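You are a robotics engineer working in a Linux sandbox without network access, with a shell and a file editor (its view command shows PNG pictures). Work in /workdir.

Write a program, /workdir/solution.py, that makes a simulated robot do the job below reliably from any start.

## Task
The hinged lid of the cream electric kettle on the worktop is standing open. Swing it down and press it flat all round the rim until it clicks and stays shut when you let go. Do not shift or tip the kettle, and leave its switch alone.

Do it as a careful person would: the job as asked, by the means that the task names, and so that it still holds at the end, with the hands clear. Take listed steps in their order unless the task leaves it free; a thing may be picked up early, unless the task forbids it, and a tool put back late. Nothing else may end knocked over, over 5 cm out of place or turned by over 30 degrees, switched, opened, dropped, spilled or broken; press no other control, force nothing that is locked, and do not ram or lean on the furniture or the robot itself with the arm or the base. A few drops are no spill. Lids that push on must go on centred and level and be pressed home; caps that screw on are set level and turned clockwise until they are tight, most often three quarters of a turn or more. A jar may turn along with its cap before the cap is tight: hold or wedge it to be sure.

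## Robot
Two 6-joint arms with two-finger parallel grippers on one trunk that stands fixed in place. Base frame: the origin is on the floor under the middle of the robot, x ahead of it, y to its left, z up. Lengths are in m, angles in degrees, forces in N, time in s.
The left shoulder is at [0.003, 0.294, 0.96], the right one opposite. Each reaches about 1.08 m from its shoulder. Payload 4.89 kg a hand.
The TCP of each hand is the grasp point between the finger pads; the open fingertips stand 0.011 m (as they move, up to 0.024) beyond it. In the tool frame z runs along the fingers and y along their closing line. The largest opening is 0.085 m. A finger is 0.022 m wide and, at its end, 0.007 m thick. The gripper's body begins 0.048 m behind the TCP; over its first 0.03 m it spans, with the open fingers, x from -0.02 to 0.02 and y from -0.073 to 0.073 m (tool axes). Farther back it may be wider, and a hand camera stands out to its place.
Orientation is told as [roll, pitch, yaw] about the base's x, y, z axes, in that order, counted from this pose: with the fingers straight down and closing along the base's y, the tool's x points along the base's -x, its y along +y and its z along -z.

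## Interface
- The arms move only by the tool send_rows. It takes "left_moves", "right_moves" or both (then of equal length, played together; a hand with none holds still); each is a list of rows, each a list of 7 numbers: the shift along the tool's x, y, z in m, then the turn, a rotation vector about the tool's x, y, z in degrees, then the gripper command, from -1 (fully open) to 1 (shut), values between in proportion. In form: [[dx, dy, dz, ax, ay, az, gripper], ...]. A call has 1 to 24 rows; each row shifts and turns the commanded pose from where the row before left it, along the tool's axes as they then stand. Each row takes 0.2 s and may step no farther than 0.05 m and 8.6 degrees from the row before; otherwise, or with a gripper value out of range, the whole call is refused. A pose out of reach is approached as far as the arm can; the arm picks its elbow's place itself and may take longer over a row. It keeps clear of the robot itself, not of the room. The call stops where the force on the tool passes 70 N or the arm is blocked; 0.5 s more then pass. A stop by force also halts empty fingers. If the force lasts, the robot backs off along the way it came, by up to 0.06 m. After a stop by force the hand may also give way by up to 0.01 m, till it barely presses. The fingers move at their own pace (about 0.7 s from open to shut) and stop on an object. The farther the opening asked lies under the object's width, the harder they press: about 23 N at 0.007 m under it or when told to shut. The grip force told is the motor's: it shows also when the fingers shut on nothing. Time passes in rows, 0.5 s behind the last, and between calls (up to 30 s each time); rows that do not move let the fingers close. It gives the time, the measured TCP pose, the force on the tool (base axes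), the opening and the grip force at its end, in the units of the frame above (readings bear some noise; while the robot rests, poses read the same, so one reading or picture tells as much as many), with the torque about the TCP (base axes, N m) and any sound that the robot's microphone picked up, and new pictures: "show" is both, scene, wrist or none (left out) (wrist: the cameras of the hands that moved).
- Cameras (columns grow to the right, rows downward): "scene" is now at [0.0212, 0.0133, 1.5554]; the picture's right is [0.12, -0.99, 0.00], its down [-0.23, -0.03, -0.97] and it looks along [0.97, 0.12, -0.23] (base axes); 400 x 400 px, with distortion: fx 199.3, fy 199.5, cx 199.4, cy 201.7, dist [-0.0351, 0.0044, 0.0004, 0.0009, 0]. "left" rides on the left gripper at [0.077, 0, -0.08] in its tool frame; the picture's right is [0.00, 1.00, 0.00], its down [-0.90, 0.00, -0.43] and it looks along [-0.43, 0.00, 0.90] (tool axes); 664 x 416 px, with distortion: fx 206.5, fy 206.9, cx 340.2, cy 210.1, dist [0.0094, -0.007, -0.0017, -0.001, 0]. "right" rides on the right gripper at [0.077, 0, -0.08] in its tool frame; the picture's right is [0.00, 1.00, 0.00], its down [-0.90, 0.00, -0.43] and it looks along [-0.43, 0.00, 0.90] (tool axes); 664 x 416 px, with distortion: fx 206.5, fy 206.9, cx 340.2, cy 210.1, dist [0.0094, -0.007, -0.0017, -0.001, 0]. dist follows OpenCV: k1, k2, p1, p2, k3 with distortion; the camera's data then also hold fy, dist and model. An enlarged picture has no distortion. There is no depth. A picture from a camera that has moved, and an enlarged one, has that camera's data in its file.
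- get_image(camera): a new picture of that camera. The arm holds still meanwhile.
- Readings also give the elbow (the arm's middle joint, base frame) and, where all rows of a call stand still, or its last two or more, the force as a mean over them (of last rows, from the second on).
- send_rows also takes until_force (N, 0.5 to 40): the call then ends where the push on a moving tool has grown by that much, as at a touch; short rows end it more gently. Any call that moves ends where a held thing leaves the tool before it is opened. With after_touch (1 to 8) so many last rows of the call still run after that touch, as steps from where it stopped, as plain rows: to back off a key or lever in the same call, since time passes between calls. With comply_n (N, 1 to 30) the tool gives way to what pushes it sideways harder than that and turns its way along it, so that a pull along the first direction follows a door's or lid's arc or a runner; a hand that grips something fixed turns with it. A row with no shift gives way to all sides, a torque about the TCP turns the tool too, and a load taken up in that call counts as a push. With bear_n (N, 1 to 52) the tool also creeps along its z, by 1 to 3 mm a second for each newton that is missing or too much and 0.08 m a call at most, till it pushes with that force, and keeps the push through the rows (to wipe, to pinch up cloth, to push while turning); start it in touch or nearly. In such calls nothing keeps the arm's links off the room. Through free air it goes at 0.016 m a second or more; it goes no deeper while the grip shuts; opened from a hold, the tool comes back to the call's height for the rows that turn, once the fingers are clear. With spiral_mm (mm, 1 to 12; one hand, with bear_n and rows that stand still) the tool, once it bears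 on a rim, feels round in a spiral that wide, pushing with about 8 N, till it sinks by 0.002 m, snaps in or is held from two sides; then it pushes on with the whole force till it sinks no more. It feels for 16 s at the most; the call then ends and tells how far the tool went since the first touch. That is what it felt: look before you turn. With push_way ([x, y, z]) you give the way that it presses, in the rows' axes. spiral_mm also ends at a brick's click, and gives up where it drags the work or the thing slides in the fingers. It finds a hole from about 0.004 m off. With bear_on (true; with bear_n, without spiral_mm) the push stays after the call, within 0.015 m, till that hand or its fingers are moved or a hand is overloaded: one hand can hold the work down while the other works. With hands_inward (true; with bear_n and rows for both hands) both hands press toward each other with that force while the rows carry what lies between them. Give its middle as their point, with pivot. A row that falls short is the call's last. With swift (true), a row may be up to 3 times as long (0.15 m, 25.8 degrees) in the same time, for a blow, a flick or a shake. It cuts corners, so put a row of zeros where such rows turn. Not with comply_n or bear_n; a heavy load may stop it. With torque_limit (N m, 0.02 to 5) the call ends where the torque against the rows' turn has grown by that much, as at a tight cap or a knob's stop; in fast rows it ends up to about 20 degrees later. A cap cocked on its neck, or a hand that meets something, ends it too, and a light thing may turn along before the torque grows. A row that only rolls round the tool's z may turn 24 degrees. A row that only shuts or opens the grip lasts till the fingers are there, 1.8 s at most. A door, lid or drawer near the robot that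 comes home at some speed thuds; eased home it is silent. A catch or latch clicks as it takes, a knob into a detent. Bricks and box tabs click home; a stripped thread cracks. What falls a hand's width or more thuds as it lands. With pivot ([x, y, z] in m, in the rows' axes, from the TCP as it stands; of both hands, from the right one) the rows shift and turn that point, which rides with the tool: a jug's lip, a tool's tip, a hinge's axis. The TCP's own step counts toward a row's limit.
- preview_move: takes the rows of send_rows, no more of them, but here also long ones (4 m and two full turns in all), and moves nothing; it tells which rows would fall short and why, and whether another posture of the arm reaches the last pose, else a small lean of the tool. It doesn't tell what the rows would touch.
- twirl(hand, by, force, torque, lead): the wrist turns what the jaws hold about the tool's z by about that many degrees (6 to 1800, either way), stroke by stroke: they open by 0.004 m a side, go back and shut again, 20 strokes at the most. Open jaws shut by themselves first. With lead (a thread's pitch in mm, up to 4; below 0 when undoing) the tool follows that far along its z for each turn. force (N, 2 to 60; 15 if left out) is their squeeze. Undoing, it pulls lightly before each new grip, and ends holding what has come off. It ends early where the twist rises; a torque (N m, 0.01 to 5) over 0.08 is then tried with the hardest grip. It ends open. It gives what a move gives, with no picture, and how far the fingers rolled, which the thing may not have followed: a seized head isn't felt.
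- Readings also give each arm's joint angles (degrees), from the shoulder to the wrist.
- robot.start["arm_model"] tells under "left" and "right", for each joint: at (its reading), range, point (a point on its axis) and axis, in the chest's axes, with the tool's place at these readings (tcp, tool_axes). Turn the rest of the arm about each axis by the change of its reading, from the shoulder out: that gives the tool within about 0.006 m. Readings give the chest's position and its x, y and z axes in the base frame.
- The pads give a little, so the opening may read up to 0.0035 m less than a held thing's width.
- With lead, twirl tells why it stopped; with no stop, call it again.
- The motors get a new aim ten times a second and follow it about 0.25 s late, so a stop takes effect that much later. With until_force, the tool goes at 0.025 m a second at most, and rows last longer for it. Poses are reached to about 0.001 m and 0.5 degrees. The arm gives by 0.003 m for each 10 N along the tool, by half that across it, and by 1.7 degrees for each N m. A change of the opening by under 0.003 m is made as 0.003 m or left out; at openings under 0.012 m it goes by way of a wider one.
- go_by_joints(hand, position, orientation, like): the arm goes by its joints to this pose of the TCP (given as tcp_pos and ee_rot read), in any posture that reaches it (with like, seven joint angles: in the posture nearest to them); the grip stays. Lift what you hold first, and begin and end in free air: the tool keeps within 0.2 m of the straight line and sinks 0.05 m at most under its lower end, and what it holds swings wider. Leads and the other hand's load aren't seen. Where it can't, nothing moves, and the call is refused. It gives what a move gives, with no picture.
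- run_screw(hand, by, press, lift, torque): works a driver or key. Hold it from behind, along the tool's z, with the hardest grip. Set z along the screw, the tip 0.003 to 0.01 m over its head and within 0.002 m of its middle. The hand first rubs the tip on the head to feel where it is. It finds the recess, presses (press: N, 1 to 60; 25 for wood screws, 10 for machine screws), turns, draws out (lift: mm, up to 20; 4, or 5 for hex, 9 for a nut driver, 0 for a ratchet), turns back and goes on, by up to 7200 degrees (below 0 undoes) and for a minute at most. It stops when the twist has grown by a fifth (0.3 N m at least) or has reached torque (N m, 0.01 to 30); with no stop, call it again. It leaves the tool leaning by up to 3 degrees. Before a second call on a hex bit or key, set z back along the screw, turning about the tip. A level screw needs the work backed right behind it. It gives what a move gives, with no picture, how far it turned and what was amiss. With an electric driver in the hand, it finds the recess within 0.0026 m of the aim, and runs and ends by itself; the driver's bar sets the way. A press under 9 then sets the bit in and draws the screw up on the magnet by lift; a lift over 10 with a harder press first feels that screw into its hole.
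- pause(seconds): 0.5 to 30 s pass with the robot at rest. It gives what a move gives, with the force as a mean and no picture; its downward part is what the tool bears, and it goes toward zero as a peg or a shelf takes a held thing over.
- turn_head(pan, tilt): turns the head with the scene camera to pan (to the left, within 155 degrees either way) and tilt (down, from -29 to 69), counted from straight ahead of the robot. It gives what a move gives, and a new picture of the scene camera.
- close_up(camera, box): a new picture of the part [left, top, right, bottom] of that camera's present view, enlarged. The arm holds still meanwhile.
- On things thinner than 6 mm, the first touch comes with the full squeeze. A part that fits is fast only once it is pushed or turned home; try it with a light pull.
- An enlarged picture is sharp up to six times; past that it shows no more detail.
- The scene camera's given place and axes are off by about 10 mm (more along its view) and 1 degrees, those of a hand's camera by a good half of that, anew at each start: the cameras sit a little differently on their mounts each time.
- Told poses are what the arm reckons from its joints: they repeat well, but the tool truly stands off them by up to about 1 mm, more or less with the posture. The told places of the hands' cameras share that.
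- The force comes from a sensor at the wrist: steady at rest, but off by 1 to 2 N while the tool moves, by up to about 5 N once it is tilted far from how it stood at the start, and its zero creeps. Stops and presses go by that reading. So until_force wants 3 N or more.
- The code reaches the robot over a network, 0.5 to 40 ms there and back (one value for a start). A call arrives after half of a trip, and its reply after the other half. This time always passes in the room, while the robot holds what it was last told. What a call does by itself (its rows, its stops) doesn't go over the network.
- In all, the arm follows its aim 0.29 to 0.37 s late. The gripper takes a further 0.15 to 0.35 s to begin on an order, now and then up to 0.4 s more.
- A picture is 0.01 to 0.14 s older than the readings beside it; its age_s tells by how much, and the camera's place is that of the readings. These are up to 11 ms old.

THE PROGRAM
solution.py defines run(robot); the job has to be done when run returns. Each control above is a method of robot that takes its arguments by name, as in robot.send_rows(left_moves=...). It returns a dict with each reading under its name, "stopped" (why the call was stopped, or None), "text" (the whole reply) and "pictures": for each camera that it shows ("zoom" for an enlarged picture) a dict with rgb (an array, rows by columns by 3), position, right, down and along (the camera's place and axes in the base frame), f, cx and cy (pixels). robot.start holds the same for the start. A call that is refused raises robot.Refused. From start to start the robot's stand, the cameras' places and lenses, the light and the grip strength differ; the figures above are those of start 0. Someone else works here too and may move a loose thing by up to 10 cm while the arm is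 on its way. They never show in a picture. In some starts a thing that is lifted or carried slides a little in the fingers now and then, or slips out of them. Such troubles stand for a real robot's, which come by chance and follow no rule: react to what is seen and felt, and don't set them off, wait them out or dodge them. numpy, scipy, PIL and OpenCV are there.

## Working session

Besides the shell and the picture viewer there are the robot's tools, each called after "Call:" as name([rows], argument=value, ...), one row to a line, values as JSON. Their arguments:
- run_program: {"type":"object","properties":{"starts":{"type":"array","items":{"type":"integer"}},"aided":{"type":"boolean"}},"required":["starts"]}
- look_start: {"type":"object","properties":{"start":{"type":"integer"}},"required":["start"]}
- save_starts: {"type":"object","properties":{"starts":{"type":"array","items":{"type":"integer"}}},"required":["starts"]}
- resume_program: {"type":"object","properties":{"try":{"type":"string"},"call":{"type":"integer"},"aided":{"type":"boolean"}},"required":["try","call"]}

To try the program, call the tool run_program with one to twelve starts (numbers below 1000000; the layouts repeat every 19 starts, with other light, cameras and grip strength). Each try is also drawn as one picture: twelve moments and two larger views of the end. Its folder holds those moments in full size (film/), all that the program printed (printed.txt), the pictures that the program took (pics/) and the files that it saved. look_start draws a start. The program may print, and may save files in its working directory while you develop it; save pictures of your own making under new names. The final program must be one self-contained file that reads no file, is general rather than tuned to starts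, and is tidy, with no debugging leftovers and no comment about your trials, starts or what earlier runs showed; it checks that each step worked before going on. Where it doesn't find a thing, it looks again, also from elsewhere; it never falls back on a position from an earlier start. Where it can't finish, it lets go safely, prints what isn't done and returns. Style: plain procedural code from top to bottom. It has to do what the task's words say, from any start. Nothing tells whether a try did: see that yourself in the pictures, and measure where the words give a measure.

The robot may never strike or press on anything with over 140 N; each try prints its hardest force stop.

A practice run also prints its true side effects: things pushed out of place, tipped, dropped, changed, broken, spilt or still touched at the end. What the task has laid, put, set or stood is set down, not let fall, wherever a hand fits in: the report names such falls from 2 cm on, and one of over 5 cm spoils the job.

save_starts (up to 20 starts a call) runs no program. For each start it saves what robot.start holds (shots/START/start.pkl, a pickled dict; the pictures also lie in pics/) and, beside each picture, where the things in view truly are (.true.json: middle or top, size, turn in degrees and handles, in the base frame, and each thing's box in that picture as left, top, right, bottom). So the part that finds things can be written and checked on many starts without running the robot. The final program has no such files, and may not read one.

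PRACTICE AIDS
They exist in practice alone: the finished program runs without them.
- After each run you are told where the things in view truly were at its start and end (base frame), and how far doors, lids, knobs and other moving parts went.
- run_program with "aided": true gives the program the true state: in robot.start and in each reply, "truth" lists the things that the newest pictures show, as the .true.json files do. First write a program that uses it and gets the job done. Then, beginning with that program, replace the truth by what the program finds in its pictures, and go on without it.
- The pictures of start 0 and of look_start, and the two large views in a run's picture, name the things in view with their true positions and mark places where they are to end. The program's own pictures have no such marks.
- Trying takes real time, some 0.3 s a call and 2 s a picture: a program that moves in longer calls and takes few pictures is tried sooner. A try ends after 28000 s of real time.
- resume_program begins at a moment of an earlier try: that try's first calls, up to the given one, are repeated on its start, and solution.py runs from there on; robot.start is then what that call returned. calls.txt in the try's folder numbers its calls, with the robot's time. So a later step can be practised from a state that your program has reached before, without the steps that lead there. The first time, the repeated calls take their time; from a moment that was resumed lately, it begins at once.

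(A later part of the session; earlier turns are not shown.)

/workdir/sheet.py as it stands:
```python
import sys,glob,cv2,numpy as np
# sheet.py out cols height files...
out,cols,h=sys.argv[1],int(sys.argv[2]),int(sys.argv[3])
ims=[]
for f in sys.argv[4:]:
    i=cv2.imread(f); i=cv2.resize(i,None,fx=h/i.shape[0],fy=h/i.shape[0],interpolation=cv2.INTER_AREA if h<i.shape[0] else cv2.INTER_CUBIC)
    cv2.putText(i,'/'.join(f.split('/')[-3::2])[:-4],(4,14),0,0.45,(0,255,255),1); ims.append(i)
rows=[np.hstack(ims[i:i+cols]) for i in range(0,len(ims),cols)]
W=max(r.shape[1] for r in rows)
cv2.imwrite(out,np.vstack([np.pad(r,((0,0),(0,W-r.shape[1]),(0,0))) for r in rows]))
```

Call:
run_program(starts=[500001,511112,622223,633334,744445,755556,866667,877778,988889,999990,2718,3141])

```text
start 500001: the program ran to its end; ended at 94 s after 52 calls; force stops 0; side effects: none; picture: runs/015_start500001/film.png
truly, at the start (base frame, m): kettle lid middle [0.871, 0.004, 1.186], turned to 82.0 degrees (shut 0.0, open 82.0)
truly, at the end (base frame, m): kettle lid middle [0.87, 0.054, 1.129], turned to -0.0 degrees (shut 0.0, open 82.0)
truly, parts that move: kettle lid turns from 0 (shut) to 82 (open) degrees: 82 at the start, -0 to 82 on the way, -0 at the end; kettle switch turns from 0 (shut) to 14 (open) degrees: 0 at the start, 0 to 0 on the way, 0 at the end
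The lid is shut, has clicked and stays down.

start 511112: the program ran to its end; ended at 92 s after 52 calls; force stops 0; side effects: none; picture: runs/015_start511112/film.png
truly, at the start (base frame, m): kettle lid middle [0.871, 0.004, 1.186], turned to 82.0 degrees (shut 0.0, open 82.0)
truly, at the end (base frame, m): kettle lid middle [0.87, 0.054, 1.129], turned to -0.0 degrees (shut 0.0, open 82.0)
truly, parts that move: kettle lid turns from 0 (shut) to 82 (open) degrees: 82 at the start, -0 to 82 on the way, -0 at the end; kettle switch turns from 0 (shut) to 14 (open) degrees: 0 at the start, 0 to 0 on the way, 0 at the end
The lid is shut, has clicked and stays down.

start 622223: the program ran to its end; ended at 96 s after 52 calls; force stops 0; side effects: none; picture: runs/015_start622223/film.png
truly, at the start (base frame, m): kettle lid middle [0.871, 0.005, 1.186], turned to 82.0 degrees (shut 0.0, open 82.0)
truly, at the end (base frame, m): kettle lid middle [0.87, 0.055, 1.129], turned to -0.0 degrees (shut 0.0, open 82.0)
truly, parts that move: kettle lid turns from 0 (shut) to 82 (open) degrees: 82 at the start, -0 to 82 on the way, -0 at the end; kettle switch turns from 0 (shut) to 14 (open) degrees: 0 at the start, 0 to 0 on the way, 0 at the end
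The lid is shut, has clicked and stays down.

start 633334: the program ran to its end; ended at 94 s after 52 calls; force stops 0; side effects: none; picture: runs/015_start633334/film.png
truly, at the start (base frame, m): kettle lid middle [0.821, 0.004, 1.186], turned to 82.0 degrees (shut 0.0, open 82.0)
truly, at the end (base frame, m): kettle lid middle [0.82, 0.054, 1.129], turned to -0.0 degrees (shut 0.0, open 82.0)
truly, parts that move: kettle lid turns from 0 (shut) to 82 (open) degrees: 82 at the start, -0 to 82 on the way, -0 at the end; kettle switch turns from 0 (shut) to 14 (open) degrees: 0 at the start, 0 to 0 on the way, 0 at the end
The lid is shut, has clicked and stays down.

start 744445: the program ran to its end; ended at 96 s after 52 calls; force stops 0; side effects: none; picture: runs/015_start744445/film.png
truly, at the start (base frame, m): kettle lid middle [0.921, 0.004, 1.186], turned to 82.0 degrees (shut 0.0, open 82.0)
truly, at the end (base frame, m): kettle lid middle [0.92, 0.054, 1.129], turned to -0.0 degrees (shut 0.0, open 82.0)
truly, parts that move: kettle lid turns from 0 (shut) to 82 (open) degrees: 82 at the start, -0 to 82 on the way, -0 at the end; kettle switch turns from 0 (shut) to 14 (open) degrees: 0 at the start, 0 to 0 on the way, 0 at the end
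The lid is shut, has clicked and stays down.

start 755556: the program ran to its end; ended at 93 s after 52 calls; force stops 0; side effects: none; picture: runs/015_start755556/film.png
truly, at the start (base frame, m): kettle lid middle [0.871, 0.004, 1.186], turned to 82.0 degrees (shut 0.0, open 82.0)
truly, at the end (base frame, m): kettle lid middle [0.87, 0.054, 1.129], turned to -0.0 degrees (shut 0.0, open 82.0)
truly, parts that move: kettle lid turns from 0 (shut) to 82 (open) degrees: 82 at the start, -0 to 82 on the way, -0 at the end; kettle switch turns from 0 (shut) to 14 (open) degrees: 0 at the start, 0 to 0 on the way, 0 at the end
The lid is shut, has clicked and stays down.

start 866667: the program ran to its end; ended at 96 s after 52 calls; force stops 0; side effects: none; picture: runs/015_start866667/film.png
truly, at the start (base frame, m): kettle lid middle [0.821, 0.004, 1.186], turned to 82.0 degrees (shut 0.0, open 82.0)
truly, at the end (base frame, m): kettle lid middle [0.82, 0.054, 1.129], turned to -0.0 degrees (shut 0.0, open 82.0)
truly, parts that move: kettle lid turns from 0 (shut) to 82 (open) degrees: 82 at the start, -0 to 82 on the way, -0 at the end; kettle switch turns from 0 (shut) to 14 (open) degrees: 0 at the start, 0 to 0 on the way, 0 at the end
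The lid is shut, has clicked and stays down.

start 877778: the program ran to its end; ended at 95 s after 52 calls; force stops 0; side effects: none; picture: runs/015_start877778/film.png
truly, at the start (base frame, m): kettle lid middle [0.871, 0.004, 1.186], turned to 82.0 degrees (shut 0.0, open 82.0)
truly, at the end (base frame, m): kettle lid middle [0.87, 0.054, 1.129], turned to -0.0 degrees (shut 0.0, open 82.0)
truly, parts that move: kettle lid turns from 0 (shut) to 82 (open) degrees: 82 at the start, -0 to 82 on the way, -0 at the end; kettle switch turns from 0 (shut) to 14 (open) degrees: 0 at the start, 0 to 0 on the way, 0 at the end
The lid is shut, has clicked and stays down.

start 988889: the program ran to its end; ended at 98 s after 52 calls; force stops 0; side effects: none; picture: runs/015_start988889/film.png
truly, at the start (base frame, m): kettle lid middle [0.871, 0.004, 1.186], turned to 82.0 degrees (shut 0.0, open 82.0)
truly, at the end (base frame, m): kettle lid middle [0.871, 0.054, 1.129], turned to -0.0 degrees (shut 0.0, open 82.0)
truly, parts that move: kettle lid turns from 0 (shut) to 82 (open) degrees: 82 at the start, -0 to 82 on the way, -0 at the end; kettle switch turns from 0 (shut) to 14 (open) degrees: 0 at the start, 0 to 0 on the way, 0 at the end
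The lid is shut, has clicked and stays down.

start 999990: the program ran to its end; ended at 92 s after 52 calls; force stops 0; side effects: none; picture: runs/015_start999990/film.png
truly, at the start (base frame, m): kettle lid middle [0.821, 0.005, 1.186], turned to 82.0 degrees (shut 0.0, open 82.0)
truly, at the end (base frame, m): kettle lid middle [0.82, 0.055, 1.129], turned to -0.0 degrees (shut 0.0, open 82.0)
truly, parts that move: kettle lid turns from 0 (shut) to 82 (open) degrees: 82 at the start, -0 to 82 on the way, -0 at the end; kettle switch turns from 0 (shut) to 14 (open) degrees: 0 at the start, 0 to 0 on the way, 0 at the end
The lid is shut, has clicked and stays down.

start 2718: the program ran to its end; ended at 91 s after 52 calls; force stops 0; side effects: none; picture: runs/015_start2718/film.png
truly, at the start (base frame, m): kettle lid middle [0.821, 0.004, 1.186], turned to 82.0 degrees (shut 0.0, open 82.0)
truly, at the end (base frame, m): kettle lid middle [0.82, 0.054, 1.129], turned to -0.0 degrees (shut 0.0, open 82.0)
truly, parts that move: kettle lid turns from 0 (shut) to 82 (open) degrees: 82 at the start, -0 to 82 on the way, -0 at the end; kettle switch turns from 0 (shut) to 14 (open) degrees: 0 at the start, 0 to 0 on the way, 0 at the end
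The lid is shut, has clicked and stays down.

start 3141: the program ran to its end; ended at 97 s after 52 calls; force stops 0; side effects: none; picture: runs/015_start3141/film.png
truly, at the start (base frame, m): kettle lid middle [0.921, 0.004, 1.186], turned to 82.0 degrees (shut 0.0, open 82.0)
truly, at the end (base frame, m): kettle lid middle [0.92, 0.054, 1.129], turned to -0.0 degrees (shut 0.0, open 82.0)
truly, parts that move: kettle lid turns from 0 (shut) to 82 (open) degrees: 82 at the start, -0 to 82 on the way, -0 at the end; kettle switch turns from 0 (shut) to 14 (open) degrees: 0 at the start, 0 to 0 on the way, 0 at the end
The lid is shut, has clicked and stays down.
```

```bash
cd /workdir && files=$(for d in runs/01[345]_*; do ls $d/pics/*_zoom.png | tail -1; done); python sheet.py final_sheet.png 9 230 $files; cmp main.py solution.py && cmp solution.py runs/015_start3141/solution.py && echo same
```

```text
same
```

View /workdir/final_sheet.png

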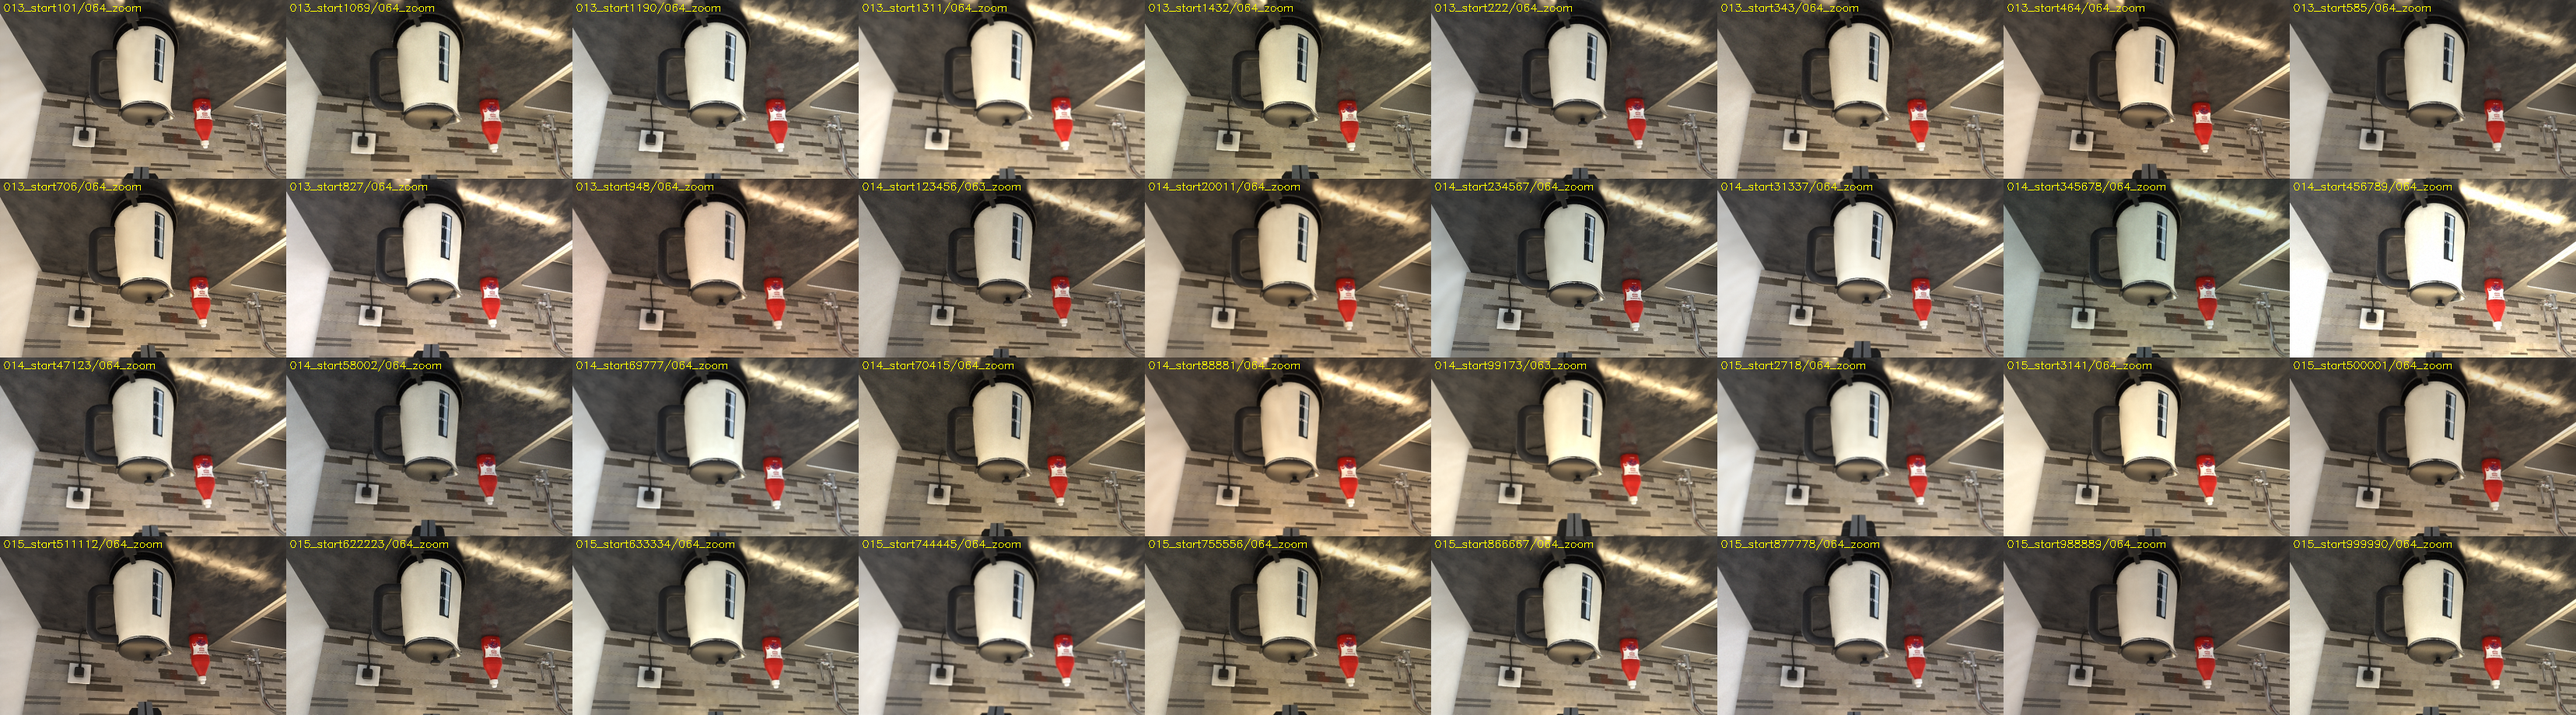

